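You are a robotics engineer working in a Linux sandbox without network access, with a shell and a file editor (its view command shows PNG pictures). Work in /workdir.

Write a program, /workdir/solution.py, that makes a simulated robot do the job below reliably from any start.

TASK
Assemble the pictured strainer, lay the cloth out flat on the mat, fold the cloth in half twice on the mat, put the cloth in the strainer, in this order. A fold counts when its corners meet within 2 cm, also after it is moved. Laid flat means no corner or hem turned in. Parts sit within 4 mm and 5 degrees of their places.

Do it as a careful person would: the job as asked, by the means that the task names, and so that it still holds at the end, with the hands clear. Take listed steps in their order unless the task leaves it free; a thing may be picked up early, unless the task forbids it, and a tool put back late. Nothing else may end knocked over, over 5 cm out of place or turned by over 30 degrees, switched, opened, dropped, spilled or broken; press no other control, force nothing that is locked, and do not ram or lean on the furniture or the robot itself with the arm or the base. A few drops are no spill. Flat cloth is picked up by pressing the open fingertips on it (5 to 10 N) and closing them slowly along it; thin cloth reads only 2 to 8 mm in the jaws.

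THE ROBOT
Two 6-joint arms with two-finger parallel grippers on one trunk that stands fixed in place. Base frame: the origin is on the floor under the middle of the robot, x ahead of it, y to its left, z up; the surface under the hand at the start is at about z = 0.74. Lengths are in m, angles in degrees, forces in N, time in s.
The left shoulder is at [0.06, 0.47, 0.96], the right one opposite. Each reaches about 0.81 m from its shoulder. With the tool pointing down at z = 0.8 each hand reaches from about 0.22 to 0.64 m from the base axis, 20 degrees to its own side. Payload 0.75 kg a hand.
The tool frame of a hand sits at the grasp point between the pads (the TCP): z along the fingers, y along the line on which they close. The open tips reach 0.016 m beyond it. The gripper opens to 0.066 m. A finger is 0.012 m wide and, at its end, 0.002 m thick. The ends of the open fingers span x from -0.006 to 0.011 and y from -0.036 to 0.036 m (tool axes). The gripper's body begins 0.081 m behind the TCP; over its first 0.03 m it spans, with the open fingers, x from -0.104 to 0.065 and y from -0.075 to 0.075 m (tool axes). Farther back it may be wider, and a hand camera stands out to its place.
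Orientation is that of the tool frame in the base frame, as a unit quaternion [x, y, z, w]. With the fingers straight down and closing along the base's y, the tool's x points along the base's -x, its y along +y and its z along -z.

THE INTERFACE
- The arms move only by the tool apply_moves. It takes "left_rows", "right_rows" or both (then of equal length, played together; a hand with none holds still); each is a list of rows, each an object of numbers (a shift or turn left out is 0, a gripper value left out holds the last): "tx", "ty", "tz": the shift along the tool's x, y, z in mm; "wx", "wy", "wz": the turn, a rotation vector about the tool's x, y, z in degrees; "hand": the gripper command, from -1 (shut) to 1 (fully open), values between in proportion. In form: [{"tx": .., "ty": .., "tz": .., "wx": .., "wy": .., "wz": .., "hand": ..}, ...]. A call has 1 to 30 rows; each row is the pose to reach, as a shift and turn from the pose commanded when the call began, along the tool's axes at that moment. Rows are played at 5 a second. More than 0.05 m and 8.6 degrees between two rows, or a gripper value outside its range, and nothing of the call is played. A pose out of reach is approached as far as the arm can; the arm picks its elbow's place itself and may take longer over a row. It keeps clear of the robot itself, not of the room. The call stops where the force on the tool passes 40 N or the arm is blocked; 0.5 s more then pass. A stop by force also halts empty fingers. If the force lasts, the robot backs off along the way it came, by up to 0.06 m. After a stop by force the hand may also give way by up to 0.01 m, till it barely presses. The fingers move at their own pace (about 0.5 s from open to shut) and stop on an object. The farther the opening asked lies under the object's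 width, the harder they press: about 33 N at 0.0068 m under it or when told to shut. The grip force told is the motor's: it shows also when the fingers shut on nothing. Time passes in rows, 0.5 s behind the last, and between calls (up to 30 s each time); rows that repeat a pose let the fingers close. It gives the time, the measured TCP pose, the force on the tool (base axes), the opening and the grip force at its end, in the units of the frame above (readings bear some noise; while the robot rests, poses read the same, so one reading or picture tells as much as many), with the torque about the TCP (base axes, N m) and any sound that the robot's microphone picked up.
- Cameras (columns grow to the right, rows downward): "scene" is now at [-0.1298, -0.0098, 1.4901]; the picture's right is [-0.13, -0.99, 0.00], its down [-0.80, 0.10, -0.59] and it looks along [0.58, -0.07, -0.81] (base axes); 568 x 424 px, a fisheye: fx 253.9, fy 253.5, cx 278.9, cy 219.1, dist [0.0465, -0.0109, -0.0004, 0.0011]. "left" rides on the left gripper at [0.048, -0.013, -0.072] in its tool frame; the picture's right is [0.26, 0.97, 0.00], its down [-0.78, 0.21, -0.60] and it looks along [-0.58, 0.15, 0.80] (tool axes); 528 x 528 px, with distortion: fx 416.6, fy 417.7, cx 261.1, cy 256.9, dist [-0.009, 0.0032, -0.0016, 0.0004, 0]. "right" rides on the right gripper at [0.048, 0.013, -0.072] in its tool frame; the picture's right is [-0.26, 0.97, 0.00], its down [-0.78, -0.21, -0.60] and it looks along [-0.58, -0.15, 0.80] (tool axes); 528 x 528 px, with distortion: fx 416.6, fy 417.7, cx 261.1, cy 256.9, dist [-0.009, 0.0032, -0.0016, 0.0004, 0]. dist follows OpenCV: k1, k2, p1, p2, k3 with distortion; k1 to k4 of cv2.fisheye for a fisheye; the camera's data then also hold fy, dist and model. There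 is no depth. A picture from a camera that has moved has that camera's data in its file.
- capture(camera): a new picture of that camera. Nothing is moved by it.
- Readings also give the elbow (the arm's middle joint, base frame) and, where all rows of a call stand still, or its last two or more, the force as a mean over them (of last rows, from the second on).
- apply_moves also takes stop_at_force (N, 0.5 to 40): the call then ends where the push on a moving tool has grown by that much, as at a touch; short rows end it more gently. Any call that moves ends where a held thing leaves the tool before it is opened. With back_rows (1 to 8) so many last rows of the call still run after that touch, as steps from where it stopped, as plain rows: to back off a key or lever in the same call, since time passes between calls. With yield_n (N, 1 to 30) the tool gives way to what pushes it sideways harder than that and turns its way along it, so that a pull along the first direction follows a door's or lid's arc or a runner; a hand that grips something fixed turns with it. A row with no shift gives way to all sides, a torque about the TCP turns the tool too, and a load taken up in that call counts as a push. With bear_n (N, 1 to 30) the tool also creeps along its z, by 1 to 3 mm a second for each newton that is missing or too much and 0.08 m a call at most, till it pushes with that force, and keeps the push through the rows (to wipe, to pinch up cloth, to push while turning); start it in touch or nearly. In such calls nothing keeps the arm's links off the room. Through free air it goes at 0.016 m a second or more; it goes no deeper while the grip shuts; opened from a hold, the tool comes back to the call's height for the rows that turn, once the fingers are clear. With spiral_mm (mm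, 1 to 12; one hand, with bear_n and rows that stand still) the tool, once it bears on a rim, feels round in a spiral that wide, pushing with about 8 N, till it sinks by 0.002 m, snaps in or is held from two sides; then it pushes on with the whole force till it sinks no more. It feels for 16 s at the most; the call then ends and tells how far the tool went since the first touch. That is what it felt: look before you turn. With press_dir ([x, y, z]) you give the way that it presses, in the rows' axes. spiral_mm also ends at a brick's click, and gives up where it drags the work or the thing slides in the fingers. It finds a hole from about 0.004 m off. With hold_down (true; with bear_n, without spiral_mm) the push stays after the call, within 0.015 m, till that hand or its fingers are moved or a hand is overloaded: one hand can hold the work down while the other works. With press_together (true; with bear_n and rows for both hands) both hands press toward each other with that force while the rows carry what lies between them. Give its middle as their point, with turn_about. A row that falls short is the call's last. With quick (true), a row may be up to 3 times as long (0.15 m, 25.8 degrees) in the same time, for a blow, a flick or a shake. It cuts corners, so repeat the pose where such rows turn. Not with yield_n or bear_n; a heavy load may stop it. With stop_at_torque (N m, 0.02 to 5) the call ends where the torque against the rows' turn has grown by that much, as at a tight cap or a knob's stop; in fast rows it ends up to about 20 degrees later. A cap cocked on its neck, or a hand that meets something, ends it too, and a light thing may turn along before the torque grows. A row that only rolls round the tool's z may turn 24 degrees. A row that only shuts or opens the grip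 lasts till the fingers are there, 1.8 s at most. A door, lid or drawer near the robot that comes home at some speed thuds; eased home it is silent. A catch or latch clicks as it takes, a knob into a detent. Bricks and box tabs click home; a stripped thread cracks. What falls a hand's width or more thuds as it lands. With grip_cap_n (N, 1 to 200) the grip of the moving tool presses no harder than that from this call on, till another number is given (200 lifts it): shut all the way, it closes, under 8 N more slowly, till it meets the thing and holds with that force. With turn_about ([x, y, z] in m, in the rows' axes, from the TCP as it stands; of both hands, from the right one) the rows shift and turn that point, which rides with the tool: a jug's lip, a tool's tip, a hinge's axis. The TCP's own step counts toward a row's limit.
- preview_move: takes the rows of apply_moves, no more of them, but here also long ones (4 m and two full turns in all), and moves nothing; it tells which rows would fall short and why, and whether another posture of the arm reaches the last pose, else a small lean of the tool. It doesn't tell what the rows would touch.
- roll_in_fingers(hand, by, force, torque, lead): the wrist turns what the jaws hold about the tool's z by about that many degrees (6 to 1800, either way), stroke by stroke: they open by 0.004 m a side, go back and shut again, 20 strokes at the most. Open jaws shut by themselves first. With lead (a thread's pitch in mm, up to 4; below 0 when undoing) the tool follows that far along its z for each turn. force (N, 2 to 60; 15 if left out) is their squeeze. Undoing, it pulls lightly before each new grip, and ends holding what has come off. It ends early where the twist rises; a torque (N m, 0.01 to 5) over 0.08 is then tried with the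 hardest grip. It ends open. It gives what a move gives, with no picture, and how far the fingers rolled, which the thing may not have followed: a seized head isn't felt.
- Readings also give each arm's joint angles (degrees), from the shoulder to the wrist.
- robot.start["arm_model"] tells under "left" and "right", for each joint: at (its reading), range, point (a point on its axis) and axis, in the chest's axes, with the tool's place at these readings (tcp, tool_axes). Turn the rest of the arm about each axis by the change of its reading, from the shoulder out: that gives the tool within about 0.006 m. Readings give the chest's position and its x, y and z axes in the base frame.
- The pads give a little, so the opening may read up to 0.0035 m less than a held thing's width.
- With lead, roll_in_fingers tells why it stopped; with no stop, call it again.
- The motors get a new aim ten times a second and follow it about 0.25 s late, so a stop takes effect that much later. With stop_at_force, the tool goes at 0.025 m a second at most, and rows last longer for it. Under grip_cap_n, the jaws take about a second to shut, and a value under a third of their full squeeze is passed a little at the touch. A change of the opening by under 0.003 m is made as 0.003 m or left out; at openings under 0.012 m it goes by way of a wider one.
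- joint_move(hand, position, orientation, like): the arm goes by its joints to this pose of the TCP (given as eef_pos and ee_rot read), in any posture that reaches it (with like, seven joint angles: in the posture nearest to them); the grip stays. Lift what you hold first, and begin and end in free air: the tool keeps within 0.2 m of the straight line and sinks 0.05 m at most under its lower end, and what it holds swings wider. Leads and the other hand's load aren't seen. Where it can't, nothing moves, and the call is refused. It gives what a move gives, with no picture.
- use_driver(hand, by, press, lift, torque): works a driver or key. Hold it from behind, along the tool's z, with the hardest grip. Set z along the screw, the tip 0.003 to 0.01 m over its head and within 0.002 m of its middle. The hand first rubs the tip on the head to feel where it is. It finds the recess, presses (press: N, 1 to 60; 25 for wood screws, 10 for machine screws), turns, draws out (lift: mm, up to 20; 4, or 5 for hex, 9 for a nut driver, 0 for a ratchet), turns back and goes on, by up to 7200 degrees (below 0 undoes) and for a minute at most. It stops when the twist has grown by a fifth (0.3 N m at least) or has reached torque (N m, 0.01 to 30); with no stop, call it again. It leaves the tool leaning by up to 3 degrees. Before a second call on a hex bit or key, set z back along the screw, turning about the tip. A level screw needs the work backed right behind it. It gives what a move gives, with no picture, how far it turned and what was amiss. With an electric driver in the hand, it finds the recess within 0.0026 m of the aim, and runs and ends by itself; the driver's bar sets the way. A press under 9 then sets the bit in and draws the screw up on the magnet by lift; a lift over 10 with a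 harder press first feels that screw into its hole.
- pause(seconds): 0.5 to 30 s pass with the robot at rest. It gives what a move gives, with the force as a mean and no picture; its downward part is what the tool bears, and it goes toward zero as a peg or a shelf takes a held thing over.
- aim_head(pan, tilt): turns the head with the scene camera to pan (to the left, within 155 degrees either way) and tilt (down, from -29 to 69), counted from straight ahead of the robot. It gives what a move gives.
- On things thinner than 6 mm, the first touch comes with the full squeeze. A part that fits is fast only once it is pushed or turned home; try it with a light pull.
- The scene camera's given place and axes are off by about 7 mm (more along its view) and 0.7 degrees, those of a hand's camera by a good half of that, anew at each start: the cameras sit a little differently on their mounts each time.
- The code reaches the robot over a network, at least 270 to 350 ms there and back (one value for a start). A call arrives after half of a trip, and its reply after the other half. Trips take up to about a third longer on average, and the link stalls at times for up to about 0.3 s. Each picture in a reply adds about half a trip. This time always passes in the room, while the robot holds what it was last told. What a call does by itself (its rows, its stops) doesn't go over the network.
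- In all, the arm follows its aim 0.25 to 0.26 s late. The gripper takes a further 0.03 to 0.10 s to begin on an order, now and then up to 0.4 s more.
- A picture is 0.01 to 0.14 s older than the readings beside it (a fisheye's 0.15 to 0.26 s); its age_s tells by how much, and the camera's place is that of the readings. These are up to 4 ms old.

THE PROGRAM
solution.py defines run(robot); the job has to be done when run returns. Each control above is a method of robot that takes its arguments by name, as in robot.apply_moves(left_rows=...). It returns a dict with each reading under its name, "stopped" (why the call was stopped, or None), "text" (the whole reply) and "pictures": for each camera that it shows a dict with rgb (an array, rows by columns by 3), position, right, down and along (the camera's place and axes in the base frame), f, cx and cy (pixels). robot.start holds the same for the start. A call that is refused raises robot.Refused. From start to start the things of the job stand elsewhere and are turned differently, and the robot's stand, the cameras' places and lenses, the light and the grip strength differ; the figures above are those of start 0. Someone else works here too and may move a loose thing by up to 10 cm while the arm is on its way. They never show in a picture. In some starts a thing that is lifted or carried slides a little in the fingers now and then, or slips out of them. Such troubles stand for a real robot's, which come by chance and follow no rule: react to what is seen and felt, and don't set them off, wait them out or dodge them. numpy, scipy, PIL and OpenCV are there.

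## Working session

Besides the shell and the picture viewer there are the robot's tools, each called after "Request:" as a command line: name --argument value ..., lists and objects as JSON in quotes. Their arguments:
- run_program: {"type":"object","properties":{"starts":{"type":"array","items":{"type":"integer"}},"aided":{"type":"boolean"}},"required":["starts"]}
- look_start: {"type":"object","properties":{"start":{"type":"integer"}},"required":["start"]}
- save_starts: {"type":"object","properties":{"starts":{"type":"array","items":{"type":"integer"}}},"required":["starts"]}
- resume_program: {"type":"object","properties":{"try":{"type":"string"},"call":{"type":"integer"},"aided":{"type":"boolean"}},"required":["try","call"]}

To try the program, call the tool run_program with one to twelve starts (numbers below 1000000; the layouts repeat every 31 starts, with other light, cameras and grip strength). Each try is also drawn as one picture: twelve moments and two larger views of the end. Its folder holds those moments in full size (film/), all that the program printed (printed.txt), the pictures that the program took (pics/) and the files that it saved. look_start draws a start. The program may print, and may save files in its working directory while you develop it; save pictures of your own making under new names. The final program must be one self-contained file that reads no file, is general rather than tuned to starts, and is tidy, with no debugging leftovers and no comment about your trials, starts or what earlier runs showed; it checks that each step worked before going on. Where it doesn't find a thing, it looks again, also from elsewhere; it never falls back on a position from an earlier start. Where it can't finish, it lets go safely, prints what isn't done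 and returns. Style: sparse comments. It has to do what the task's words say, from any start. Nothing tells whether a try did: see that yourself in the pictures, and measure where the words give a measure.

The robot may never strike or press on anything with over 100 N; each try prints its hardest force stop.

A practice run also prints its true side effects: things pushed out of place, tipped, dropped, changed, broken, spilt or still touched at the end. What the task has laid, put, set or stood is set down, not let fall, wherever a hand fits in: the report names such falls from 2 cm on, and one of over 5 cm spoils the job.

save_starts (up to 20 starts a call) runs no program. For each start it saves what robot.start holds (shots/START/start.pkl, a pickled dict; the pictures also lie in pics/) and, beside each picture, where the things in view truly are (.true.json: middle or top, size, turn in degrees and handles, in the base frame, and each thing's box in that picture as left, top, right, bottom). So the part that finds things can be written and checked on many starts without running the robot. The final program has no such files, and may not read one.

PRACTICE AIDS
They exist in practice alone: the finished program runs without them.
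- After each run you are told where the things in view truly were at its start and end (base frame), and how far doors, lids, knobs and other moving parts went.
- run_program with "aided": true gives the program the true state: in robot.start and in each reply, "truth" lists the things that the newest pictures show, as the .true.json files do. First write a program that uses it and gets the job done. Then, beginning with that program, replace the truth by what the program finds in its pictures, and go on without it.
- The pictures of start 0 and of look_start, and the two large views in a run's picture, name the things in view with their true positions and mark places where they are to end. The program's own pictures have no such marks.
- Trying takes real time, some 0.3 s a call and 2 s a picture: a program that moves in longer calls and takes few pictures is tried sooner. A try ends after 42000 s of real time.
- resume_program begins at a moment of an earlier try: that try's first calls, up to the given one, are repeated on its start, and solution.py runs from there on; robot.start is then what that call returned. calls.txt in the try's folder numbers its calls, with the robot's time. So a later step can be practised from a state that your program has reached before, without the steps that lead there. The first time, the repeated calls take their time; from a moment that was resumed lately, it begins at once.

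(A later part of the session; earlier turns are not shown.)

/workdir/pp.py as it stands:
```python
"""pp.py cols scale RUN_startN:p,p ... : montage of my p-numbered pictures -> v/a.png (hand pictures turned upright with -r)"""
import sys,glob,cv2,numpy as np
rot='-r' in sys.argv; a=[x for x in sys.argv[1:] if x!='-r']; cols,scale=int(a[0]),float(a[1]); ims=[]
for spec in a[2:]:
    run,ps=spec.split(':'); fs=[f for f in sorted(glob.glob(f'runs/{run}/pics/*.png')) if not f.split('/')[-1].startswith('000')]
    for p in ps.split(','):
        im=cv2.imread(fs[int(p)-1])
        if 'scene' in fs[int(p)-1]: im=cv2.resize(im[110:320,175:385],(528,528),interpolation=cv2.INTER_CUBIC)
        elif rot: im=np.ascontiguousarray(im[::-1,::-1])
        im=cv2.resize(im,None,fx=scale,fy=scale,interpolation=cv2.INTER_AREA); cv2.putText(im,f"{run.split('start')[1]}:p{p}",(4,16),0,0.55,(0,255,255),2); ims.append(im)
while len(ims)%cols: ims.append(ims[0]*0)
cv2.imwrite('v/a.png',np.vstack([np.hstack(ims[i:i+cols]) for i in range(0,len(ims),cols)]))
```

Request:
run_program --starts '[2,3,4,5,6,7,8,9,10,11]' --aided true

```text
start 2: the program ran to its end; ended at 466 s after 215 calls; force stops 1, the hardest at 44 N; side effects: none; picture: runs/032_start2/film.png
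truly, at the start (base frame, m): bearer rail middle [0.565, -0.299, 0.757], turned -91.0 degrees; bearer rail middle [0.603, -0.27, 0.757], turned -90.0 degrees; bearer rail middle [0.685, -0.237, 0.757], turned -92.0 degrees; strainer middle [0.386, 0.444, 0.758], turned -179.0 degrees; cloth middle [0.571, 0.336, 0.757], its own corners [[0.643, 0.421, 0.741], [0.642, 0.331, 0.744], [0.532, 0.228, 0.742], [0.58, 0.382, 0.762]], 27% lying open; mat top [0.453, 0.05, 0.744], turned 90.0 degrees; strain sieve top [0.386, 0.444, 0.751], turned -179.0 degrees; stoneware dish middle [0.398, -0.275, 0.765], turned -90.0 degrees; leaflet middle [0.794, 0.161, 0.873], turned -94.0 degrees
truly, at the end (base frame, m): bearer rail middle [0.565, -0.299, 0.757], turned -91.0 degrees; bearer rail middle [0.603, -0.27, 0.757], turned -90.0 degrees; bearer rail middle [0.685, -0.237, 0.757], turned -92.0 degrees; strainer middle [0.367, 0.541, 0.758], turned -179.0 degrees; cloth middle [0.389, 0.294, 0.758], its own corners [[0.467, 0.252, 0.755], [0.41, 0.285, 0.743], [0.422, 0.301, 0.741], [0.404, 0.314, 0.741]], 19% lying open; mat top [0.453, 0.05, 0.744], turned 90.0 degrees; strain sieve top [0.367, 0.541, 0.751], turned -179.0 degrees; stoneware dish middle [0.398, -0.275, 0.765], turned -90.0 degrees

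start 3: the program ran to its end; ended at 454 s after 196 calls; force stops 1, the hardest at 46 N; side effects: none; picture: runs/032_start3/film.png
truly, at the start (base frame, m): bearer rail middle [0.552, -0.363, 0.757], turned -89.0 degrees; bearer rail middle [0.601, -0.381, 0.757], turned -90.0 degrees; bearer rail middle [0.692, -0.368, 0.757], turned -91.0 degrees; strainer middle [0.378, 0.307, 0.758], turned 7.0 degrees; cloth middle [0.599, 0.244, 0.757], its own corners [[0.668, 0.329, 0.741], [0.64, 0.242, 0.741], [0.576, 0.154, 0.741], [0.602, 0.232, 0.781]], 29% lying open; mat top [0.453, -0.05, 0.744], turned 90.0 degrees; strain sieve top [0.378, 0.307, 0.751], turned 7.0 degrees
truly, at the end (base frame, m): bearer rail middle [0.552, -0.363, 0.757], turned -89.0 degrees; bearer rail middle [0.601, -0.381, 0.757], turned -90.0 degrees; bearer rail middle [0.692, -0.368, 0.757], turned -91.0 degrees; strainer middle [0.36, 0.537, 0.758], turned 6.0 degrees; cloth middle [0.388, 0.001, 0.746], its own corners [[0.251, 0.064, 0.743], [0.524, 0.063, 0.761], [0.525, 0.062, 0.746], [0.251, 0.064, 0.741]], 50% lying open; mat top [0.453, -0.05, 0.744], turned 90.0 degrees; strain sieve top [0.36, 0.537, 0.751], turned 6.0 degrees; stoneware dish middle [0.398, -0.375, 0.765], turned -90.0 degrees

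start 4: the program ran to its end; ended at 384 s after 194 calls; force stops 1, the hardest at 40 N; side effects: none; picture: runs/032_start4/film.png
truly, at the start (base frame, m): bearer rail middle [0.549, -0.298, 0.757], turned -89.0 degrees; bearer rail middle [0.6, -0.284, 0.757], turned -87.0 degrees; bearer rail middle [0.706, -0.346, 0.757], turned -76.0 degrees; strainer middle [0.381, 0.453, 0.758], turned 7.0 degrees; cloth middle [0.604, 0.359, 0.758], its own corners [[0.682, 0.435, 0.741], [0.678, 0.334, 0.741], [0.567, 0.3, 0.741], [0.618, 0.408, 0.765]], 28% lying open; mat top [0.453, 0.05, 0.744], turned 90.0 degrees; strain sieve top [0.381, 0.453, 0.751], turned 7.0 degrees; stoneware dish middle [0.398, -0.275, 0.765], turned -90.0 degrees; leaflet middle [0.728, 0.028, 0.873], turned -90.0 degrees
truly, at the end (base frame, m): bearer rail middle [0.549, -0.298, 0.757], turned -89.0 degrees; bearer rail middle [0.6, -0.284, 0.757], turned -87.0 degrees; bearer rail middle [0.706, -0.346, 0.757], turned -76.0 degrees; strainer middle [0.363, 0.547, 0.758], turned 8.0 degrees; cloth middle [0.458, 0.06, 0.748], its own corners [[0.523, 0.125, 0.75], [0.509, 0.12, 0.748], [0.524, 0.122, 0.765], [0.518, 0.124, 0.745]], 26% lying open; mat top [0.453, 0.05, 0.744], turned 90.0 degrees; strain sieve top [0.363, 0.547, 0.751], turned 8.0 degrees; stoneware dish middle [0.398, -0.275, 0.765], turned -90.0 degrees

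start 5: the program ran to its end; ended at 396 s after 172 calls; force stops 1, the hardest at 44 N; side effects: none; picture: runs/032_start5/film.png
truly, at the start (base frame, m): bearer rail middle [0.554, -0.361, 0.757], turned -89.0 degrees; bearer rail middle [0.635, -0.387, 0.757], turned -93.0 degrees; bearer rail middle [0.71, -0.41, 0.757], turned 96.0 degrees; strainer middle [0.372, 0.295, 0.758], turned -94.0 degrees; cloth middle [0.617, 0.239, 0.763], its own corners [[0.661, 0.328, 0.741], [0.643, 0.229, 0.741], [0.601, 0.123, 0.746], [0.646, 0.312, 0.765]], 22% lying open; mat top [0.453, -0.05, 0.744], turned 90.0 degrees; strain sieve top [0.372, 0.295, 0.751], turned -94.0 degrees; stoneware dish middle [0.398, -0.375, 0.765], turned -90.0 degrees
truly, at the end (base frame, m): bearer rail middle [0.554, -0.361, 0.757], turned -89.0 degrees; bearer rail middle [0.635, -0.387, 0.757], turned -93.0 degrees; bearer rail middle [0.71, -0.41, 0.757], turned 96.0 degrees; strainer middle [0.358, 0.544, 0.758], turned -94.0 degrees; cloth middle [0.47, -0.056, 0.75], its own corners [[0.328, -0.03, 0.752], [0.546, -0.174, 0.772], [0.547, -0.167, 0.772], [0.511, 0.091, 0.765]], 54% lying open; mat top [0.453, -0.05, 0.744], turned 90.0 degrees; strain sieve top [0.358, 0.544, 0.751], turned -94.0 degrees; stoneware dish middle [0.398, -0.375, 0.765], turned -90.0 degrees

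start 6: the program ran to its end; ended at 565 s after 259 calls; force stops 1, the hardest at 49 N; side effects: none; picture: runs/032_start6/film.png
truly, at the start (base frame, m): bearer rail middle [0.553, -0.373, 0.757], turned -87.0 degrees; bearer rail middle [0.603, -0.385, 0.757], turned -89.0 degrees; bearer rail middle [0.682, -0.332, 0.757], turned -92.0 degrees; strainer middle [0.375, 0.323, 0.758], turned 84.0 degrees; cloth middle [0.613, 0.262, 0.758], its own corners [[0.685, 0.328, 0.741], [0.648, 0.24, 0.741], [0.573, 0.196, 0.749], [0.603, 0.341, 0.757]], 23% lying open; mat top [0.453, -0.05, 0.744], turned 90.0 degrees; strain sieve top [0.375, 0.323, 0.751], turned 84.0 degrees; stoneware dish middle [0.398, -0.375, 0.765], turned -90.0 degrees
truly, at the end (base frame, m): bearer rail middle [0.553, -0.373, 0.757], turned -87.0 degrees; bearer rail middle [0.603, -0.385, 0.757], turned -89.0 degrees; bearer rail middle [0.682, -0.332, 0.757], turned -92.0 degrees; strainer middle [0.369, 0.536, 0.758], turned 83.0 degrees; cloth middle [0.408, -0.092, 0.752], its own corners [[0.465, -0.148, 0.745], [0.473, -0.124, 0.745], [0.457, -0.141, 0.749], [0.468, -0.137, 0.748]], 24% lying open; mat top [0.453, -0.05, 0.744], turned 90.0 degrees; strain sieve top [0.369, 0.536, 0.751], turned 83.0 degrees; stoneware dish middle [0.398, -0.375, 0.765], turned -90.0 degrees

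start 7: the program ran to its end; ended at 433 s after 193 calls; force stops 0; side effects: none; picture: runs/032_start7/film.png
truly, at the start (base frame, m): bearer rail middle [0.557, -0.435, 0.757], turned -92.0 degrees; bearer rail middle [0.603, -0.37, 0.757], turned -90.0 degrees; bearer rail middle [0.653, -0.29, 0.757], turned -98.0 degrees; strainer middle [0.385, 0.282, 0.758], turned -84.0 degrees; cloth middle [0.596, 0.262, 0.756], its own corners [[0.646, 0.353, 0.741], [0.627, 0.245, 0.741], [0.562, 0.154, 0.741], [0.618, 0.323, 0.742]], 25% lying open; mat top [0.453, -0.05, 0.744], turned 90.0 degrees; strain sieve top [0.385, 0.282, 0.751], turned -84.0 degrees; stoneware dish middle [0.398, -0.375, 0.765], turned -90.0 degrees
truly, at the end (base frame, m): bearer rail middle [0.557, -0.435, 0.757], turned -92.0 degrees; bearer rail middle [0.603, -0.37, 0.757], turned -90.0 degrees; bearer rail middle [0.653, -0.29, 0.757], turned -98.0 degrees; strainer middle [0.368, 0.541, 0.758], turned -85.0 degrees; cloth middle [0.433, -0.03, 0.746], its own corners [[0.555, -0.17, 0.757], [0.559, 0.087, 0.756], [0.307, 0.115, 0.749], [0.291, -0.152, 0.754]], 97% lying open; mat top [0.453, -0.05, 0.744], turned 90.0 degrees; strain sieve top [0.368, 0.541, 0.751], turned -85.0 degrees

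start 8: the program ran to its end; ended at 387 s after 192 calls; force stops 1, the hardest at 45 N; side effects: none; picture: runs/032_start8/film.png
truly, at the start (base frame, m): bearer rail middle [0.551, -0.399, 0.757], turned -88.0 degrees; bearer rail middle [0.601, -0.373, 0.757], turned -92.0 degrees; bearer rail middle [0.677, -0.373, 0.757], turned -80.0 degrees; strainer middle [0.381, 0.253, 0.758], turned -94.0 degrees; cloth middle [0.566, 0.271, 0.756], its own corners [[0.646, 0.341, 0.741], [0.645, 0.252, 0.747], [0.518, 0.185, 0.741], [0.494, 0.319, 0.783]], 31% lying open; mat top [0.453, -0.05, 0.744], turned 90.0 degrees; strain sieve top [0.381, 0.253, 0.751], turned -94.0 degrees; stoneware dish middle [0.398, -0.375, 0.765], turned -90.0 degrees
truly, at the end (base frame, m): bearer rail middle [0.551, -0.399, 0.757], turned -88.0 degrees; bearer rail middle [0.601, -0.373, 0.757], turned -92.0 degrees; bearer rail middle [0.677, -0.373, 0.757], turned -80.0 degrees; strainer middle [0.368, 0.541, 0.758], turned -94.0 degrees; cloth middle [0.305, -0.028, 0.75], its own corners [[0.297, -0.222, 0.747], [0.442, 0.012, 0.756], [0.218, 0.127, 0.766], [0.386, -0.042, 0.745]], 53% lying open; mat top [0.453, -0.05, 0.744], turned 90.0 degrees; strain sieve top [0.368, 0.541, 0.751], turned -94.0 degrees; stoneware dish middle [0.398, -0.375, 0.765], turned -90.0 degrees

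start 9: the program ran to its end; ended at 405 s after 169 calls; force stops 1, the hardest at 40 N; side effects: none; picture: runs/032_start9/film.png
truly, at the start (base frame, m): bearer rail middle [0.545, -0.376, 0.757], turned -92.0 degrees; bearer rail middle [0.601, -0.354, 0.757], turned -83.0 degrees; bearer rail middle [0.679, -0.311, 0.757], turned 91.0 degrees; strainer middle [0.392, 0.32, 0.758], turned -93.0 degrees; cloth middle [0.601, 0.298, 0.757], its own corners [[0.647, 0.389, 0.741], [0.63, 0.29, 0.741], [0.591, 0.186, 0.766], [0.613, 0.357, 0.742]], 27% lying open; mat top [0.453, 0.0, 0.744], turned 90.0 degrees; strain sieve top [0.392, 0.32, 0.751], turned -93.0 degrees
truly, at the end (base frame, m): bearer rail middle [0.545, -0.376, 0.757], turned -92.0 degrees; bearer rail middle [0.601, -0.354, 0.757], turned -83.0 degrees; bearer rail middle [0.679, -0.311, 0.757], turned 91.0 degrees; strainer middle [0.364, 0.536, 0.758], turned -94.0 degrees; cloth middle [0.425, -0.012, 0.746], its own corners [[0.54, 0.131, 0.761], [0.568, -0.139, 0.745], [0.296, -0.159, 0.745], [0.294, 0.106, 0.751]], 99% lying open; mat top [0.453, 0.0, 0.744], turned 90.0 degrees; strain sieve top [0.364, 0.536, 0.751], turned -94.0 degrees; stoneware dish middle [0.398, -0.325, 0.765], turned -90.0 degrees

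start 10: the program ran to its end; ended at 435 s after 210 calls; force stops 1, the hardest at 47 N; side effects: none; picture: runs/032_start10/film.png
truly, at the start (base frame, m): bearer rail middle [0.553, -0.378, 0.757], turned -89.0 degrees; bearer rail middle [0.626, -0.403, 0.757], turned -81.0 degrees; bearer rail middle [0.718, -0.412, 0.757], turned 87.0 degrees; strainer middle [0.389, 0.314, 0.758], turned 0.0 degrees; cloth middle [0.626, 0.264, 0.758], its own corners [[0.682, 0.347, 0.741], [0.649, 0.247, 0.741], [0.588, 0.17, 0.761], [0.64, 0.342, 0.743]], 25% lying open; mat top [0.453, -0.05, 0.744], turned 90.0 degrees; strain sieve top [0.389, 0.314, 0.751], turned 0.0 degrees
truly, at the end (base frame, m): bearer rail middle [0.553, -0.378, 0.757], turned -89.0 degrees; bearer rail middle [0.626, -0.403, 0.757], turned -81.0 degrees; bearer rail middle [0.718, -0.412, 0.757], turned 87.0 degrees; strainer middle [0.37, 0.506, 0.758], turned -2.0 degrees; cloth middle [0.355, -0.06, 0.754], its own corners [[0.337, 0.085, 0.753], [0.462, -0.144, 0.745], [0.464, -0.14, 0.745], [0.363, 0.049, 0.747]], 41% lying open; mat top [0.453, -0.05, 0.744], turned 90.0 degrees; strain sieve top [0.37, 0.506, 0.751], turned -2.0 degrees

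start 11: the program ran to its end; ended at 500 s after 200 calls; force stops 0; side effects: none; picture: runs/032_start11/film.png
truly, at the start (base frame, m): bearer rail middle [0.549, -0.353, 0.757], turned 88.0 degrees; bearer rail middle [0.602, -0.261, 0.757], turned -95.0 degrees; bearer rail middle [0.673, -0.314, 0.757], turned -93.0 degrees; strainer middle [0.38, 0.384, 0.758], turned -85.0 degrees; cloth middle [0.59, 0.355, 0.762], its own corners [[0.643, 0.438, 0.741], [0.619, 0.343, 0.741], [0.57, 0.251, 0.743], [0.612, 0.408, 0.742]], 23% lying open; mat top [0.453, 0.05, 0.744], turned 90.0 degrees; strain sieve top [0.38, 0.384, 0.751], turned -85.0 degrees; stoneware dish middle [0.398, -0.275, 0.765], turned -90.0 degrees
truly, at the end (base frame, m): bearer rail middle [0.549, -0.353, 0.757], turned 88.0 degrees; bearer rail middle [0.602, -0.261, 0.757], turned -95.0 degrees; bearer rail middle [0.673, -0.314, 0.757], turned -93.0 degrees; strainer middle [0.368, 0.539, 0.758], turned -85.0 degrees; cloth middle [0.352, 0.02, 0.752], its own corners [[0.294, 0.187, 0.753], [0.399, 0.037, 0.747], [0.307, -0.106, 0.749], [0.351, -0.045, 0.745]], 45% lying open; mat top [0.453, 0.05, 0.744], turned 90.0 degrees; strain sieve top [0.368, 0.539, 0.751], turned -85.0 degrees; stoneware dish middle [0.398, -0.275, 0.765], turned -90.0 degrees
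```

```bash
cd /workdir; for s in 2 3 4 5 6 7 8 9 10 11; do echo "== $s"; sed -n '/FOLD1/,/FOLD2/p' runs/032_start$s/dbg.txt | grep -E " Z |FOLD|TROUBLE|STOP|stop|clamp |down|engaged|under|raised" | cut -c1-230 | head -24; done 2>&1 | head -150
```

```text
== 2
[141 315s p16] FOLD1 open 0.51 gaps [([1, -3, -2], 1), ([6, -8, 0], 1)] most 278 [[530, 78, 1], [524, 86, 1], [252, 74, 3], [253, 71, 1]]
[141 315s p16] Z before held [-1, 3, 2] free [6, -8, 0] h-f [-274, -9, 1] h-tip [-26, 11, -290] f [527, 135, 1] z [1, 1, 3, 1] most 278 [65.9, 65.9]
[141 315s p16] clamp left 55 10 [0.2725 0.106  0.7546]
[141 315s p16] clamp right 55 10 [0.2725 0.0158 0.7546]
[147 326s p16] down [([-0.2, 1.5, 1.1], [-2.6, 5.9, 11.9]), ([0.3, -0.9, 1.3], [-3.3, -7.6, 10.7])]
[148 328s p16] STOPPED stopped in row 5 (right hand): the force on the tool passed its limit at 44 N (the readings are from after the stop); the commanded pose is now the measured one
[148 328s p16] engaged [([1.0, 29.2, 0.5], [-0.9, -1.1, 1.3]), ([1.5, -26.2, 0.5], [-4.8, -12.4, 11.0])]
[148 328s p16] Z engaged held [-1, 3, 2] free [6, -8, 0] h-f [-274, -9, 1] h-tip [-18, 9, -23] f [527, 135, 1] z [1, 1, 3, 1] most 278 [65.9, 65.5]
[151 331s p18] raised [[-0.1, 1.9, 1.4], [1.4, -4.5, 2.3]]
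[151 331s p18] Z raised held [0, 15, 16] free [6, -8, 0] h-f [-270, -27, 8] h-tip [-17, 22, -20] f [522, 138, 1] z [1, 1, 17, 1] most 274 [65.9, 65.9]
[152 332s p18] under [([-0.7, 1.5, 1.0], [1.1, -0.6, -2.8]), ([1.2, -3.7, 2.1], [1.0, 2.0, -1.6])]
[152 332s p18] Z under held [0, 15, 15] free [6, -8, 0] h-f [-271, -27, 8] h-tip [-17, 21, -20] f [522, 138, 1] z [1, 1, 16, 1] most 275 [65.9, 65.9]
[155 335s p20] Z clamped held [-4, 12, 10] free [6, -8, 0] h-f [-268, -26, 12] h-tip [-20, 5, 2] f [520, 139, 1] z [1, 1, 18, 8] most 273 [2.9, 2.9]
[158 339s p22] Z leg2 held [-2, 13, 13] free [6, -8, 0] h-f [-220, -34, 76] h-tip [-14, -3, 14] f [520, 139, 1] z [1, 1, 84, 71] most 239 [2.9, 2.9]
[160 342s p23] Z leg4 held [-1, 14, 13] free [6, -7, 0] h-f [-152, -39, 124] h-tip [-5, -7, 18] f [518, 139, 1] z [1, 1, 132, 119] most 205 [2.9, 2.9]
[163 345s p25] Z leg7 held [1, 16, 9] free [6, -7, 0] h-f [-49, -34, 96] h-tip [12, -7, 17] f [518, 139, 1] z [1, 1, 102, 93] most 115 [2.9, 2.9]
[166 349s p27] Z leg9 held [-2, 14, 9] free [6, -7, 0] h-f [13, -21, 24] h-tip [22, 2, 4] f [518, 139, 1] z [1, 1, 30, 21] most 41 [2.9, 2.9]
[168 351s p27] Z laid held [-2, 14, 8] free [6, -7, 0] h-f [11, -20, 18] h-tip [21, 2, 4] f [518, 139, 1] z [1, 1, 23, 15] most 37 [2.9, 2.9]
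[170 353s p28] Z opened held [4, 9, 3] free [5, -6, 0] h-f [13, -14, 10] h-tip [27, 8, -4] f [520, 138, 1] z [1, 1, 13, 10] most 27 [15.8, 16.2]
[171 354s p28] Z left held [5, 7, -3] free [5, -7, 0] h-f [12, -12, 2] h-tip [26, -18, -16] f [520, 138, 1] z [1, 1, 2, 5] most 22 [15.8, 16.2]
[173 358s p29] Z released held [5, 7, -3] free [5, -7, 0] h-f [12, -12, 2] h-tip [26, -23, -122] f [520, 138, 1] z [1, 1, 2, 5] most 22 [15.8, 16.2]
[178 366s p31] FOLD2 open 0.27 gaps [] most 22 [[522, 82, 1], [517, 88, 1], [534, 77, 2], [529, 70, 5]]
== 3
[174 421s p21] FOLD1 open 0.51 gaps [([-1, 0, -2], -3), ([1, -1, -15], 2)] most 275 [[261, 117, -1], [534, 113, 17], [535, 112, 2], [260, 117, -3]]
[174 421s p21] Z before held [1, 0, 2] free [-1, 1, 15] h-f [-274, 4, -12] h-tip [24, -79, -229] f [534, 62, 10] z [2, 17, -1, -3] most 275 [66.0, 65.9]
[174 421s p21] clamp left 55 10 [0.2764 0.0347 0.7546]
[174 421s p21] clamp right 55 10 [ 0.2764 -0.0415  0.7546]
[179 432s p21] down [([1.0, 1.7, 0.3], [-2.6, 8.0, 12.6]), ([0.6, -2.2, 1.7], [-4.1, -11.0, 14.6])]
[180 434s p21] STOPPED stopped in row 5 (left hand): the force on the tool passed its limit at 46 N (the readings are from after the stop); the commanded pose is now the measured one
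[180 434s p21] engaged [([2.2, 17.7, -0.1], [-1.3, 1.1, 2.6]), ([1.7, -18.2, 1.1], [-0.5, -2.0, 2.1])]
[180 434s p21] Z engaged held [1, 0, 2] free [-1, 1, 15] h-f [-274, 4, -12] h-tip [-15, 12, -26] f [534, 62, 10] z [2, 17, -1, -3] most 275 [65.8, 65.8]
[183 437s p23] raised [[0.9, 2.0, -0.2], [0.8, -3.8, -0.4]]
[183 437s p23] Z raised held [1, 0, 2] free [-1, 1, 15] h-f [-274, 4, -12] h-tip [-14, 32, -46] f [534, 62, 10] z [2, 17, -1, -3] most 275 [66.0, 65.9]
[184 439s p23] under [([0.3, 2.3, 0.9], [-1.2, 1.8, 1.8]), ([-0.2, -3.3, 0.5], [-1.0, -2.3, 1.1])]
[184 439s p23] Z under held [1, 0, 2] free [-1, 1, 15] h-f [-274, 4, -12] h-tip [-13, 48, -36] f [534, 62, 10] z [2, 17, -1, -3] most 275 [66.0, 65.9]
[187 442s p25] Z clamped held [1, 0, 2] free [-1, 1, 15] h-f [-274, 4, -12] h-tip [-16, 30, -15] f [534, 62, 10] z [2, 17, -1, -3] most 275 [0.0, 0.0]
[196 453s p29] FOLD2 open 0.5 gaps [] most 274 [[260, 115, -1], [533, 113, 17], [534, 112, 2], [260, 115, -3]]
== 4
[152 327s p18] FOLD1 open 0.5 gaps [([-4, 1, -7], 3), ([-11, 1, -17], -3)] most 281 [[519, 74, 10], [249, 73, 14], [238, 74, -3], [515, 76, 3]]
[152 327s p18] Z before held [11, -1, 17] free [4, -1, 7] h-f [-274, -1, -1] h-tip [-4, -34, -256] f [517, 120, 6] z [3, 10, 14, -3] most 281 [65.9, 65.9]
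[152 327s p18] clamp left 55 10 [0.2643 0.1029 0.7546]
[152 327s p18] clamp right 55 10 [0.2643 0.0109 0.7546]
[159 339s p18] down [([0.9, 0.4, 0.8], [-0.4, 4.0, 8.5]), ([-0.4, 0.4, 1.3], [-2.5, -4.8, 10.5])]
[160 341s p18] STOPPED stopped in row 6 (right hand): the force on the tool passed its limit at 40 N (the readings are from after the stop); the commanded pose is now the measured one
[160 341s p18] engaged [([2.7, 21.6, 0.3], [-1.0, -0.3, 0.8]), ([1.3, -22.7, 0.8], [-0.6, -2.0, 3.7])]
[160 341s p18] Z engaged held [11, -1, 17] free [4, -1, 7] h-f [-274, -1, -1] h-tip [-20, 13, -19] f [517, 120, 6] z [3, 10, 14, -3] most 281 [65.9, 65.5]
[163 344s p20] raised [[-0.6, 2.3, 0.7], [1.7, -3.1, 2.9]]
[163 344s p20] Z raised held [13, -10, 19] free [4, 0, 7] h-f [-270, -2, 11] h-tip [-13, 31, -11] f [517, 120, 6] z [3, 10, 27, 8] most 278 [65.9, 65.9]
[164 345s p20] under [([-0.1, 2.3, 0.1], [0.7, 0.1, -2.9]), ([2.6, -1.9, 3.1], [1.5, 2.5, -2.1])]
[164 345s p20] Z under held [13, -10, 21] free [4, 0, 7] h-f [-268, -1, 11] h-tip [-12, 32, -10] f [517, 120, 6] z [3, 10, 28, 7] most 277 [65.9, 65.9]
[167 348s p22] Z clamped held [20, -7, 1] free [4, 0, 7] h-f [-262, 0, 15] h-tip [-8, 16, 9] f [517, 120, 6] z [3, 10, 22, 21] most 274 [2.7, 2.4]
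[170 351s p24] Z leg2 held [19, 2, -14] free [3, 0, 7] h-f [-217, -6, 72] h-tip [-6, 13, 14] f [518, 120, 6] z [3, 10, 72, 86] most 240 [2.7, 2.2]
[172 354s p25] Z leg4 held [7, 8, -21] free [3, 0, 7] h-f [-156, -11, 118] h-tip [-1, 11, 17] f [517, 120, 6] z [3, 10, 114, 135] most 206 [2.7, 2.2]
[175 358s p27] Z leg7 held [-11, 10, -21] free [3, -1, 7] h-f [-63, -12, 89] h-tip [6, 11, 16] f [516, 120, 6] z [3, 10, 85, 106] most 118 [2.7, 2.2]
[178 361s p29] Z leg9 held [-27, 3, -6] free [3, -1, 7] h-f [-6, -10, 28] h-tip [10, 12, 12] f [516, 120, 6] z [3, 10, 32, 38] most 38 [2.7, 2.2]
[180 364s p29] Z laid held [-26, 3, -5] free [3, -1, 7] h-f [-6, -11, 23] h-tip [11, 11, 12] f [516, 120, 6] z [3, 10, 27, 32] most 33 [2.7, 2.2]
[182 366s p30] Z opened held [-16, -2, -15] free [4, 0, 6] h-f [-6, -7, 14] h-tip [6, 8, 4] f [517, 119, 6] z [3, 9, 13, 28] most 26 [16.2, 16.0]
[183 368s p30] Z left held [-15, -2, -17] free [5, 1, 5] h-f [-4, -4, 9] h-tip [10, -17, -7] f [518, 119, 4] z [1, 6, 4, 21] most 22 [16.2, 16.0]
[185 371s p31] Z released held [-15, -2, -17] free [5, 1, 5] h-f [-4, -4, 9] h-tip [11, -18, -113] f [518, 119, 4] z [1, 6, 4, 21] most 22 [16.2, 16.0]
[190 379s p33] FOLD2 open 0.26 gaps [] most 22 [[520, 74, 6], [506, 70, 4], [521, 72, 21], [515, 74, 1]]
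== 5
[126 291s p15] FOLD1 open 0.51 gaps [([-3, -1, -1], 4), ([3, -6, -8], 6)] most 274 [[519, 120, 6], [245, 121, 4], [248, 122, 5], [516, 126, 14]]
[126 291s p15] Z before held [3, 1, 1] free [-3, 6, 8] h-f [-271, -2, -6] h-tip [-29, -17, -273] f [518, 67, 10] z [6, 14, 5, 4] most 274 [65.9, 65.6]
[126 291s p15] clamp left 55 10 [0.2709 0.037  0.7546]
[126 291s p15] clamp right 55 10 [ 0.2709 -0.038   0.7546]
[134 306s p15] down [([-0.6, 0.6, 1.0], [-1.0, 5.1, 9.1]), ([-0.1, -2.6, 1.3], [-3.5, -5.3, 10.0])]
[135 308s p15] STOPPED stopped in row 5 (right hand): the force on the tool passed its limit at 44 N (the readings are from after the stop); the commanded pose is now the measured one
[135 308s p15] engaged [([2.3, 13.2, 0.3], [-1.2, 3.0, 3.8]), ([1.3, -18.6, 0.9], [-1.6, -3.2, 2.8])]
[135 308s p15] Z engaged held [3, 1, 1] free [-3, 6, 8] h-f [-271, -2, -6] h-tip [-23, 14, -20] f [518, 67, 10] z [6, 14, 5, 4] most 274 [65.3, 65.3]
[138 312s p17] raised [[-1.2, 3.8, 0.6], [0.6, -2.7, 0.1]]
[138 312s p17] Z raised held [7, -9, 13] free [-3, 6, 8] h-f [-269, -10, 6] h-tip [-18, 19, -29] f [518, 67, 10] z [6, 14, 23, 10] most 274 [65.9, 65.6]
[139 314s p17] under [([-0.1, 3.3, 1.8], [-1.8, 2.2, 0.4]), ([1.2, -3.7, 0.9], [-0.8, -1.8, 1.0])]
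[139 314s p17] Z under held [10, -30, 3] free [-3, 6, 8] h-f [-268, -23, 0] h-tip [-18, 22, -25] f [518, 67, 10] z [6, 14, 11, 8] most 274 [65.9, 65.6]
[142 317s p19] Z clamped held [2, -1, 1] free [-3, 6, 8] h-f [-272, -6, -4] h-tip [-25, 24, -7] f [518, 67, 10] z [6, 14, 7, 6] most 274 [0.0, 0.0]
[151 328s p23] FOLD2 open 0.51 gaps [] most 274 [[519, 120, 6], [245, 119, 5], [247, 118, 6], [516, 126, 14]]
== 6
[186 428s p21] FOLD1 open 0.5 gaps [([14, 14, -1], 6), ([10, -10, -4], 4)] most 285 [[531, 87, 4], [260, 104, 6], [246, 90, 7], [521, 97, 8]]
[186 428s p21] Z before held [-14, -14, 1] free [-10, 10, 4] h-f [-273, 5, 0] h-tip [13, -69, -233] f [526, 50, 6] z [4, 8, 7, 6] most 285 [65.8, 65.6]
[186 428s p21] clamp left 55 10 [0.2748 0.0398 0.7546]
[186 428s p21] clamp right 55 10 [ 0.2748 -0.0527  0.7546]
[192 440s p21] down [([0.7, 1.2, 1.3], [-4.6, 10.0, 14.6]), ([0.2, 1.4, 1.0], [0.2, -1.2, 5.8])]
[193 442s p21] STOPPED stopped in row 5 (left hand): the force on the tool passed its limit at 49 N (the readings are from after the stop); the commanded pose is now the measured one
[193 442s p21] engaged [([1.9, 27.8, 0.8], [-0.7, 3.7, 5.4]), ([2.3, -23.4, 0.2], [0.5, 1.1, -0.6])]
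[193 442s p21] Z engaged held [-14, -14, 1] free [-10, 10, 4] h-f [-273, 5, 0] h-tip [-20, 6, -19] f [526, 50, 6] z [4, 8, 7, 6] most 285 [65.3, 65.5]
[196 445s p23] raised [[0.8, 2.7, 2.6], [-0.6, -5.0, 1.5]]
[196 445s p23] Z raised held [-16, -9, -5] free [-10, 11, 4] h-f [-270, -9, 10] h-tip [-16, 17, -15] f [526, 50, 6] z [4, 8, 13, 18] most 283 [65.8, 65.6]
[197 446s p23] under [([1.0, 1.7, 3.1], [0.4, -0.5, -1.6]), ([-1.1, -4.8, 1.1], [1.4, 1.3, -2.4])]
[197 446s p23] Z under held [-15, -9, -5] free [-10, 11, 4] h-f [-269, -10, 10] h-tip [-16, 17, -14] f [526, 50, 6] z [4, 8, 14, 19] most 282 [65.8, 65.6]
[200 450s p25] Z clamped held [-21, -2, -4] free [-10, 10, 4] h-f [-255, -8, 8] h-tip [-7, 2, 1] f [525, 51, 6] z [4, 8, 12, 16] most 271 [2.6, 2.7]
[203 453s p27] Z leg2 held [-16, -10, 8] free [-10, 10, 4] h-f [-216, -14, 62] h-tip [-5, -2, 5] f [527, 52, 6] z [4, 8, 72, 64] most 239 [2.6, 2.7]
[205 456s p28] Z leg4 held [-5, -14, 12] free [-10, 10, 4] h-f [-156, -19, 108] h-tip [0, -3, 6] f [526, 52, 6] z [4, 8, 120, 108] most 201 [2.7, 2.7]
[208 460s p30] Z leg7 held [9, -12, 9] free [-11, 9, 4] h-f [-68, -20, 78] h-tip [4, -3, 4] f [524, 52, 6] z [4, 8, 89, 80] most 111 [2.7, 2.7]
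[211 464s p32] Z leg9 held [16, -6, -3] free [-10, 9, 5] h-f [-16, -18, 16] h-tip [6, -1, 0] f [525, 52, 6] z [4, 9, 21, 24] most 36 [2.7, 2.7]
[213 466s p32] Z laid held [16, -5, -4] free [-10, 9, 4] h-f [-17, -19, 10] h-tip [6, -1, 0] f [525, 52, 7] z [5, 9, 15, 19] most 35 [2.7, 2.7]
[215 468s p33] Z opened held [18, -2, -2] free [-11, 10, 4] h-f [-15, -13, 9] h-tip [10, 7, -3] f [526, 53, 6] z [4, 8, 14, 16] most 33 [16.5, 15.7]
[216 470s p33] Z left held [15, -9, 3] free [-11, 10, 4] h-f [-13, -7, 6] h-tip [12, -15, -9] f [526, 53, 4] z [2, 6, 11, 8] most 26 [16.5, 15.7]
[218 473s p34] Z released held [15, -9, 3] free [-11, 10, 4] h-f [-13, -7, 6] h-tip [12, -22, -116] f [526, 53, 4] z [2, 6, 11, 8] most 26 [16.5, 15.7]
[228 491s p38] FOLD2 open 0.26 gaps [] most 26 [[531, 90, 2], [505, 92, 8], [520, 84, 11], [520, 100, 6]]
== 7
[151 327s p19] FOLD1 open 0.84 gaps [([246, -10, -5], 4), ([208, 1, 10], 15)] most 362 [[553, -118, 4], [522, 156, 15], [314, 155, 5], [307, -108, 9]]
== 8
[98 210s p12] FOLD1 open 0.5 gaps [([4, 2, -10], -3), ([9, -4, -14], 1)] most 280 [[243, 110, 7], [247, 112, -3], [523, 108, 1], [514, 112, 15]]
[98 210s p12] Z before held [-4, -2, 10] free [-9, 4, 14] h-f [-274, 1, -6] h-tip [20, -80, -221] f [519, 62, 8] z [1, 15, 7, -3] most 280 [65.9, 65.9]
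[98 210s p12] clamp left 55 10 [0.2646 0.0441 0.7546]
[98 210s p12] clamp right 55 10 [ 0.2646 -0.05    0.7546]
[105 223s p12] down [([0.5, 0.2, 0.8], [-1.6, 4.9, 9.8]), ([1.3, -0.3, 0.5], [-0.9, -4.6, 8.4])]
[106 225s p12] STOPPED stopped in row 6 (right hand): the force on the tool passed its limit at 45 N (the readings are from after the stop); the commanded pose is now the measured one
[106 225s p12] engaged [([1.9, 25.6, -0.0], [-0.7, 1.4, 3.4]), ([3.5, -26.4, -0.2], [-1.8, -3.2, 5.3])]
[106 225s p12] Z engaged held [-4, -2, 10] free [-9, 4, 14] h-f [-274, 1, -6] h-tip [-18, 12, -23] f [519, 62, 8] z [1, 15, 7, -3] most 280 [65.6, 65.9]
[109 228s p14] raised [[1.5, 3.1, 2.0], [2.1, -2.9, 1.8]]
[109 228s p14] Z raised held [-4, 1, 5] free [-8, 4, 14] h-f [-272, -15, -6] h-tip [-19, 21, -28] f [516, 64, 8] z [1, 15, 4, -1] most 278 [65.9, 65.9]
[110 229s p14] under [([0.9, 2.9, 1.2], [1.3, -1.6, -1.6]), ([2.1, -2.8, 1.1], [0.9, 1.7, -3.2])]
[110 229s p14] Z under held [-3, 2, 6] free [-8, 4, 14] h-f [-272, -14, -7] h-tip [-19, 21, -28] f [516, 64, 8] z [1, 15, 4, -2] most 278 [65.9, 65.9]
[113 232s p16] Z clamped held [-4, 3, 5] free [-8, 3, 14] h-f [-267, -8, 12] h-tip [-17, 12, 6] f [514, 64, 8] z [1, 15, 22, 17] most 273 [2.4, 2.4]
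[116 236s p18] Z leg2 held [1, 3, 6] free [-8, 3, 14] h-f [-220, -15, 74] h-tip [-12, 5, 17] f [514, 64, 8] z [1, 15, 85, 79] most 238 [2.4, 2.4]
[118 239s p19] Z leg4 held [3, 3, 5] free [-8, 3, 14] h-f [-155, -22, 122] h-tip [-2, 0, 21] f [514, 64, 8] z [1, 15, 132, 127] most 205 [2.4, 2.2]
[121 243s p21] Z leg7 held [3, 6, 0] free [-8, 3, 14] h-f [-56, -20, 92] h-tip [11, 1, 19] f [514, 64, 8] z [1, 15, 100, 100] most 118 [2.4, 2.2]
[124 246s p23] Z leg9 held [-3, 7, 1] free [-8, 3, 14] h-f [6, -12, 22] h-tip [20, 6, 7] f [514, 64, 8] z [1, 15, 30, 29] most 31 [2.4, 2.2]
[126 249s p23] Z laid held [-3, 7, 1] free [-8, 3, 14] h-f [6, -11, 16] h-tip [20, 7, 7] f [514, 64, 8] z [1, 15, 25, 24] most 26 [2.4, 2.2]
[128 250s p24] Z opened held [1, 5, -4] free [-7, 4, 12] h-f [9, -8, 13] h-tip [20, 7, 2] f [515, 65, 7] z [1, 13, 18, 22] most 23 [16.2, 16.2]
[129 252s p24] Z left held [-1, 1, -10] free [-7, 6, 1] h-f [10, -6, 4] h-tip [21, -18, -13] f [515, 66, 2] z [1, 2, 1, 11] most 19 [16.2, 16.2]
[131 256s p25] Z released held [-1, 1, -10] free [-7, 6, 1] h-f [10, -6, 4] h-tip [22, -24, -120] f [515, 66, 2] z [1, 2, 1, 11] most 19 [16.2, 16.2]
[136 264s p27] FOLD2 open 0.25 gaps [] most 19 [[524, 108, 1], [525, 107, 11], [518, 111, 1], [511, 117, 2]]
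== 9
== 10
[147 323s p20] FOLD1 open 0.51 gaps [([2, -1, -2], -3), ([6, -4, -7], 4)] most 275 [[520, 126, 4], [247, 118, -3], [245, 119, -1], [514, 130, 11]]
[147 323s p20] Z before held [-2, 1, 2] free [-6, 4, 7] h-f [-271, -10, -10] h-tip [-26, -15, -279] f [517, 76, 8] z [4, 11, -1, -3] most 275 [65.5, 66.1]
[147 323s p20] clamp left 55 10 [0.2676 0.0451 0.7546]
[147 323s p20] clamp right 55 10 [ 0.2676 -0.0491  0.7546]
[155 338s p20] down [([0.3, 0.2, 0.6], [-2.3, 6.6, 12.1]), ([0.6, -0.8, 1.0], [-0.4, -5.4, 9.0])]
[156 340s p20] STOPPED stopped in row 5 (left hand): the force on the tool passed its limit at 47 N (the readings are from after the stop); the commanded pose is now the measured one
[156 340s p20] engaged [([1.2, 27.1, 0.3], [-1.2, 2.1, 3.0]), ([2.0, -27.3, 0.4], [-1.9, -2.2, 3.6])]
[156 340s p20] Z engaged held [-2, 1, 2] free [-6, 4, 7] h-f [-271, -10, -10] h-tip [-20, 13, -27] f [517, 76, 8] z [4, 11, -1, -3] most 275 [65.1, 65.8]
[159 343s p22] raised [[0.9, 3.0, 1.3], [1.8, -2.9, 1.5]]
[159 343s p22] Z raised held [-2, 3, 1] free [-6, 4, 7] h-f [-269, -13, 1] h-tip [-18, 34, -20] f [517, 76, 8] z [4, 11, 9, 8] most 273 [65.5, 66.1]
[160 344s p22] under [([0.7, 2.2, 1.2], [1.5, -1.7, -1.7]), ([1.3, -1.9, 1.4], [0.8, 1.7, -2.2])]
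[160 344s p22] Z under held [-2, 2, 1] free [-6, 4, 7] h-f [-270, -12, 1] h-tip [-18, 35, -21] f [517, 76, 8] z [4, 11, 9, 8] most 274 [65.5, 66.1]
[163 348s p24] Z clamped held [-3, 1, 3] free [-6, 4, 7] h-f [-264, -12, 15] h-tip [-15, 18, 10] f [517, 76, 8] z [4, 11, 24, 21] most 268 [2.8, 2.4]
[166 351s p26] Z leg2 held [1, 1, 4] free [-6, 4, 7] h-f [-218, -18, 76] h-tip [-12, 12, 20] f [517, 76, 8] z [4, 11, 85, 81] most 235 [2.8, 2.4]
[168 354s p27] Z leg4 held [4, 2, 1] free [-6, 4, 7] h-f [-153, -22, 125] h-tip [-2, 7, 25] f [517, 76, 8] z [4, 11, 133, 132] most 204 [2.8, 2.4]
[171 358s p29] Z leg7 held [2, 4, -2] free [-6, 4, 7] h-f [-56, -16, 96] h-tip [11, 7, 22] f [517, 76, 8] z [4, 11, 102, 104] most 117 [2.8, 2.4]
[174 362s p31] Z leg9 held [-4, 7, -2] free [-6, 3, 7] h-f [2, -7, 28] h-tip [19, 12, 13] f [518, 76, 8] z [4, 11, 34, 36] most 33 [2.8, 2.4]
[176 364s p31] Z laid held [-4, 6, -1] free [-7, 2, 10] h-f [2, -5, 22] h-tip [19, 12, 13] f [520, 75, 8] z [3, 13, 29, 30] most 27 [2.8, 2.4]
[178 366s p32] Z opened held [-6, 3, 0] free [-5, 5, 7] h-f [6, 0, 14] h-tip [23, 16, 5] f [521, 76, 6] z [3, 10, 21, 21] most 18 [16.4, 16.1]
[179 368s p32] Z left held [-6, 3, -1] free [-6, 4, 7] h-f [7, 4, 6] h-tip [24, -9, -6] f [521, 75, 6] z [3, 10, 12, 13] most 13 [16.4, 16.1]
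[181 371s p33] Z released held [-6, 3, -1] free [-6, 4, 7] h-f [7, 4, 6] h-tip [26, -15, -113] f [521, 75, 6] z [3, 10, 12, 13] most 13 [16.4, 16.1]
[186 380s p35] FOLD2 open 0.25 gaps [] most 13 [[524, 125, 3], [531, 129, 13], [525, 132, 12], [518, 129, 10]]
== 11
```

```bash
cd /workdir && python3 pp.py 5 0.6 032_start2:16,17,18,19,20,21,22,23,24,25,26,27,28,29,30 && for s in 4 6 8 10; do echo "== $s"; sed -n '/FOLD2/,$p' runs/032_start$s/dbg.txt | grep -E " Z |MOVED|TROUBLE|STOP|stow|shape" | cut -c1-200 | head -24; done; for s in 7 9 11; do echo "== $s"; grep -E "STEP|FLAT|FOLD|TROUBLE|STOP|FAILED|OVER" runs/032_start$s/dbg.txt | cut -c1-170; done
```

```text
== 4
[190 379s p33] shape True 0.288 [134. 138. 156. 151.] 0.0067
[190 379s p33] stow [0.41   0.0153 0.744 ] across 0.025
[190 379s p33] TROUBLE no plan
[190 379s p33] stow [0.41   0.0153 0.744 ] pleat 0.085
[190 379s p33] TROUBLE no plan
[194 383s p35] MOVED open 0.26 gaps [] most 22 [[520, 74, 6], [506, 70, 4], [521, 72, 21], [515, 74, 1]]
[194 383s p35] shape False 0.2745 [134. 142. 148. 140.] 0.0098
[194 383s p35] VARIANT 4 1 {'hem': 0, 'hem_release': 'low', 'near': 1, 'margin': 0.002, 'two_opening': 0.044, 'hem_opening': 0.04, 'touch': 0.005, 'two_release': 'sweep', 'bias': 0.0, 'stow': 'pleat',
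== 6
[228 491s p38] shape True 0.2629 [139. 140. 132. 140.] 0.0064
[228 491s p38] stow [ 0.41   -0.0721  0.744 ] across 0.025
[228 491s p38] Z S before held [15, -9, 3] free [-11, 10, 4] h-f [-13, -7, 6] h-tip [240, 200, -301] f [526, 53, 4] z [2, 6, 11, 8] most 26 [65.9, 66.0]
[235 509s p38] Z S gathered held [7, -1, 3] free [-5, -6, 15] h-f [-4, -8, 10] h-tip [7, 8, 19] f [522, 52, 14] z [6, 21, 25, 22] most 22 [65.9, 5.4]
[239 518s p39] Z S hung held [-1, -6, 3] free [-1, 0, 16] h-f [-3, -2, 14] h-tip [11, -12, 14] f [328, 13, 226] z [218, 234, 241, 238] most 23 [65.9, 5.0]
[241 524s p40] Z S laid held [-1, -5, 3] free [1, 2, 16] h-f [-2, 0, 14] h-tip [12, -10, 15] f [474, -131, 13] z [5, 21, 29, 26] most 24 [65.9, 5.0]
[243 533s p40] Z S released held [-4, -13, 6] free [3, 9, 7] h-f [-2, 4, 8] h-tip [14, -9, -111] f [475, -135, 4] z [1, 8, 15, 9] most 17 [65.9, 50.0]
[246 538s p42] MOVED open 0.22 gaps [] most 17 [[473, -98, 1], [475, -83, 9], [471, -96, 15], [476, -89, 8]]
[246 538s p42] shape True 0.2242 [137. 106. 112. 154.] 0.0151
[246 538s p42] stow [ 0.41   -0.0721  0.744 ] pleat 0.085
[246 538s p42] Z S before held [-4, -13, 6] free [3, 9, 7] h-f [-2, 4, 8] h-tip [166, -1, -213] f [475, -135, 4] z [1, 8, 15, 9] most 17 [65.9, 66.0]
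[253 554s p42] STOPPED stopped in row 4 (right hand): the held thing left the tool; the commanded pose is now the measured one
[259 563s p44] MOVED open 0.24 gaps [] most 25 [[473, -98, 1], [481, -74, 1], [465, -91, 5], [476, -87, 4]]
[259 563s p44] shape False 0.2506 [136. 121. 126. 157.] 0.0133
[259 563s p44] VARIANT 6 1 {'hem': 0, 'hem_release': 'low', 'near': 1, 'margin': 0.002, 'two_opening': 0.044, 'hem_opening': 0.04, 'touch': 0.005, 'two_release': 'sweep', 'bias': 0.0, 'stow': 'pleat',
== 8
[136 264s p27] shape True 0.2891 [134. 151. 162. 134.] 0.0104
[136 264s p27] stow [ 0.41  -0.078  0.744] across 0.025
[136 264s p27] Z S before held [-1, 1, -10] free [-7, 6, 1] h-f [10, -6, 4] h-tip [236, 130, -220] f [515, 66, 2] z [1, 2, 1, 11] most 19 [65.9, 65.9]
[143 280s p27] Z S gathered held [8, 3, -12] free [2, 0, 8] h-f [5, -8, 16] h-tip [13, 6, 16] f [512, 68, 8] z [4, 12, 18, 30] most 27 [65.9, 4.1]
[147 290s p28] Z S hung held [-3, -4, -13] free [-5, -1, 185] h-f [0, -12, 115] h-tip [6, -17, 5] f [320, 11, 116] z [23, 208, 224, 237] most 214 [65.9, 3.8]
[149 295s p29] Z S laid held [-4, -6, -11] free [156, -36, -6] h-f [83, -22, 16] h-tip [6, -16, 7] f [381, -122, 4] z [7, 1, 14, 25] most 167 [65.9, 3.8]
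[151 299s p29] Z S released held [-1, -2, -11] free [150, -32, -6] h-f [89, -27, 12] h-tip [8, -20, -105] f [378, -121, 4] z [7, 1, 11, 22] most 170 [65.9, 50.2]
[154 303s p31] MOVED open 0.24 gaps [] most 170 [[466, -101, 11], [468, -99, 22], [303, -56, 7], [452, -89, 1]]
[154 303s p31] shape True 0.2633 [202. 186. 184. 158.] 0.1334
[154 303s p31] VARIANT 8 1 {'hem': 0, 'hem_release': 'low', 'near': 1, 'margin': 0.002, 'two_opening': 0.044, 'hem_opening': 0.04, 'touch': 0.005, 'two_release': 'sweep', 'bias': 0.0, 'stow': 'across'
== 10
[186 380s p35] shape True 0.2796 [133. 130. 163. 149.] 0.0143
[186 380s p35] stow [ 0.41   -0.0818  0.744 ] across 0.025
[186 380s p35] Z S before held [-6, 3, -1] free [-6, 4, 7] h-f [7, 4, 6] h-tip [273, 210, -178] f [521, 75, 6] z [3, 10, 12, 13] most 13 [65.8, 66.1]
[193 402s p35] Z S gathered held [-2, 1, -19] free [3, 1, 1] h-f [2, 1, 10] h-tip [0, 1, 5] f [511, 83, 2] z [1, 2, 2, 21] most 20 [65.8, 3.2]
[197 411s p36] Z S hung held [-5, 13, -13] free [4, -14, -10] h-f [-36, -16, 206] h-tip [-1, -3, 2] f [349, 27, 21] z [26, 16, 221, 234] most 221 [65.8, 2.8]
[199 417s p37] Z S laid held [-7, 9, -16] free [24, -34, -6] h-f [111, -196, 11] h-tip [1, -2, 4] f [351, 64, 6] z [9, 3, 9, 25] most 252 [65.8, 2.8]
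[201 421s p37] Z S released held [2, 4, 0] free [26, -36, -6] h-f [113, -209, -5] h-tip [3, -12, -123] f [350, 65, 6] z [9, 3, 1, 1] most 261 [65.8, 49.7]
[210 434s p41] MOVED open 0.41 gaps [] most 261 [[337, 135, 9], [462, -94, 1], [464, -90, 1], [363, 99, 3]]
[210 434s p41] shape True 0.4169 [231. 115. 275. 141.] 0.0144
[210 434s p41] VARIANT 10 1 {'hem': 0, 'hem_release': 'low', 'near': 1, 'margin': 0.002, 'two_opening': 0.044, 'hem_opening': 0.04, 'touch': 0.005, 'two_release': 'sweep', 'bias': 0.0, 'stow': 'across
== 7
[52 108s p5] STEP corner True [16.1, 16.1]
[85 172s p9] STEP hem True [40.4, 39.7]
[103 224s p11] STEP hem True [30.4, 29.8]
[111 236s p15] FLAT open 0.97 top 0.762 [[564, -126, 7], [545, 144, 18], [289, 145, 9], [297, -118, 8]] sides [271 256 263 267]
[142 313s p17] STOPPED stopped in row 4 (right hand): the held thing left the tool; the commanded pose is now the measured one
[151 327s p19] FOLD1 open 0.84 gaps [([246, -10, -5], 4), ([208, 1, 10], 15)] most 362 [[553, -118, 4], [522, 156, 15], [314, 155, 5], [307, -108, 9]]
[165 374s p19] STEP hem True [30.2, 30.2]
[185 420s p21] STEP hem True [29.6, 30.2]
[193 432s p25] OVERTIME
== 9
[12 20s p1] STOPPED stopped in row 1 (left hand): the force on the tool passed its limit at 40 N (the readings are from after the stop); the commanded pose is now the mea
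[57 127s p6] STEP corner True [15.9, 15.9]
[100 218s p11] STEP corner True [16.5, 15.9]
[119 270s p13] STEP hem True [29.7, 30.3]
[145 342s p15] STEP hem True [30.3, 30.3]
[165 398s p17] STEP hem True [29.4, 30.6]
[169 404s p19] OVERTIME
== 11
[48 113s p5] STEP corner True [16.3, 16.3]
[95 244s p12] STEP corner True [16.1, 15.6]
[146 370s p19] STEP corner True [16.0, 16.1]
[194 493s p26] STEP corner True [16.1, 16.1]
[200 498s p30] OVERTIME
```

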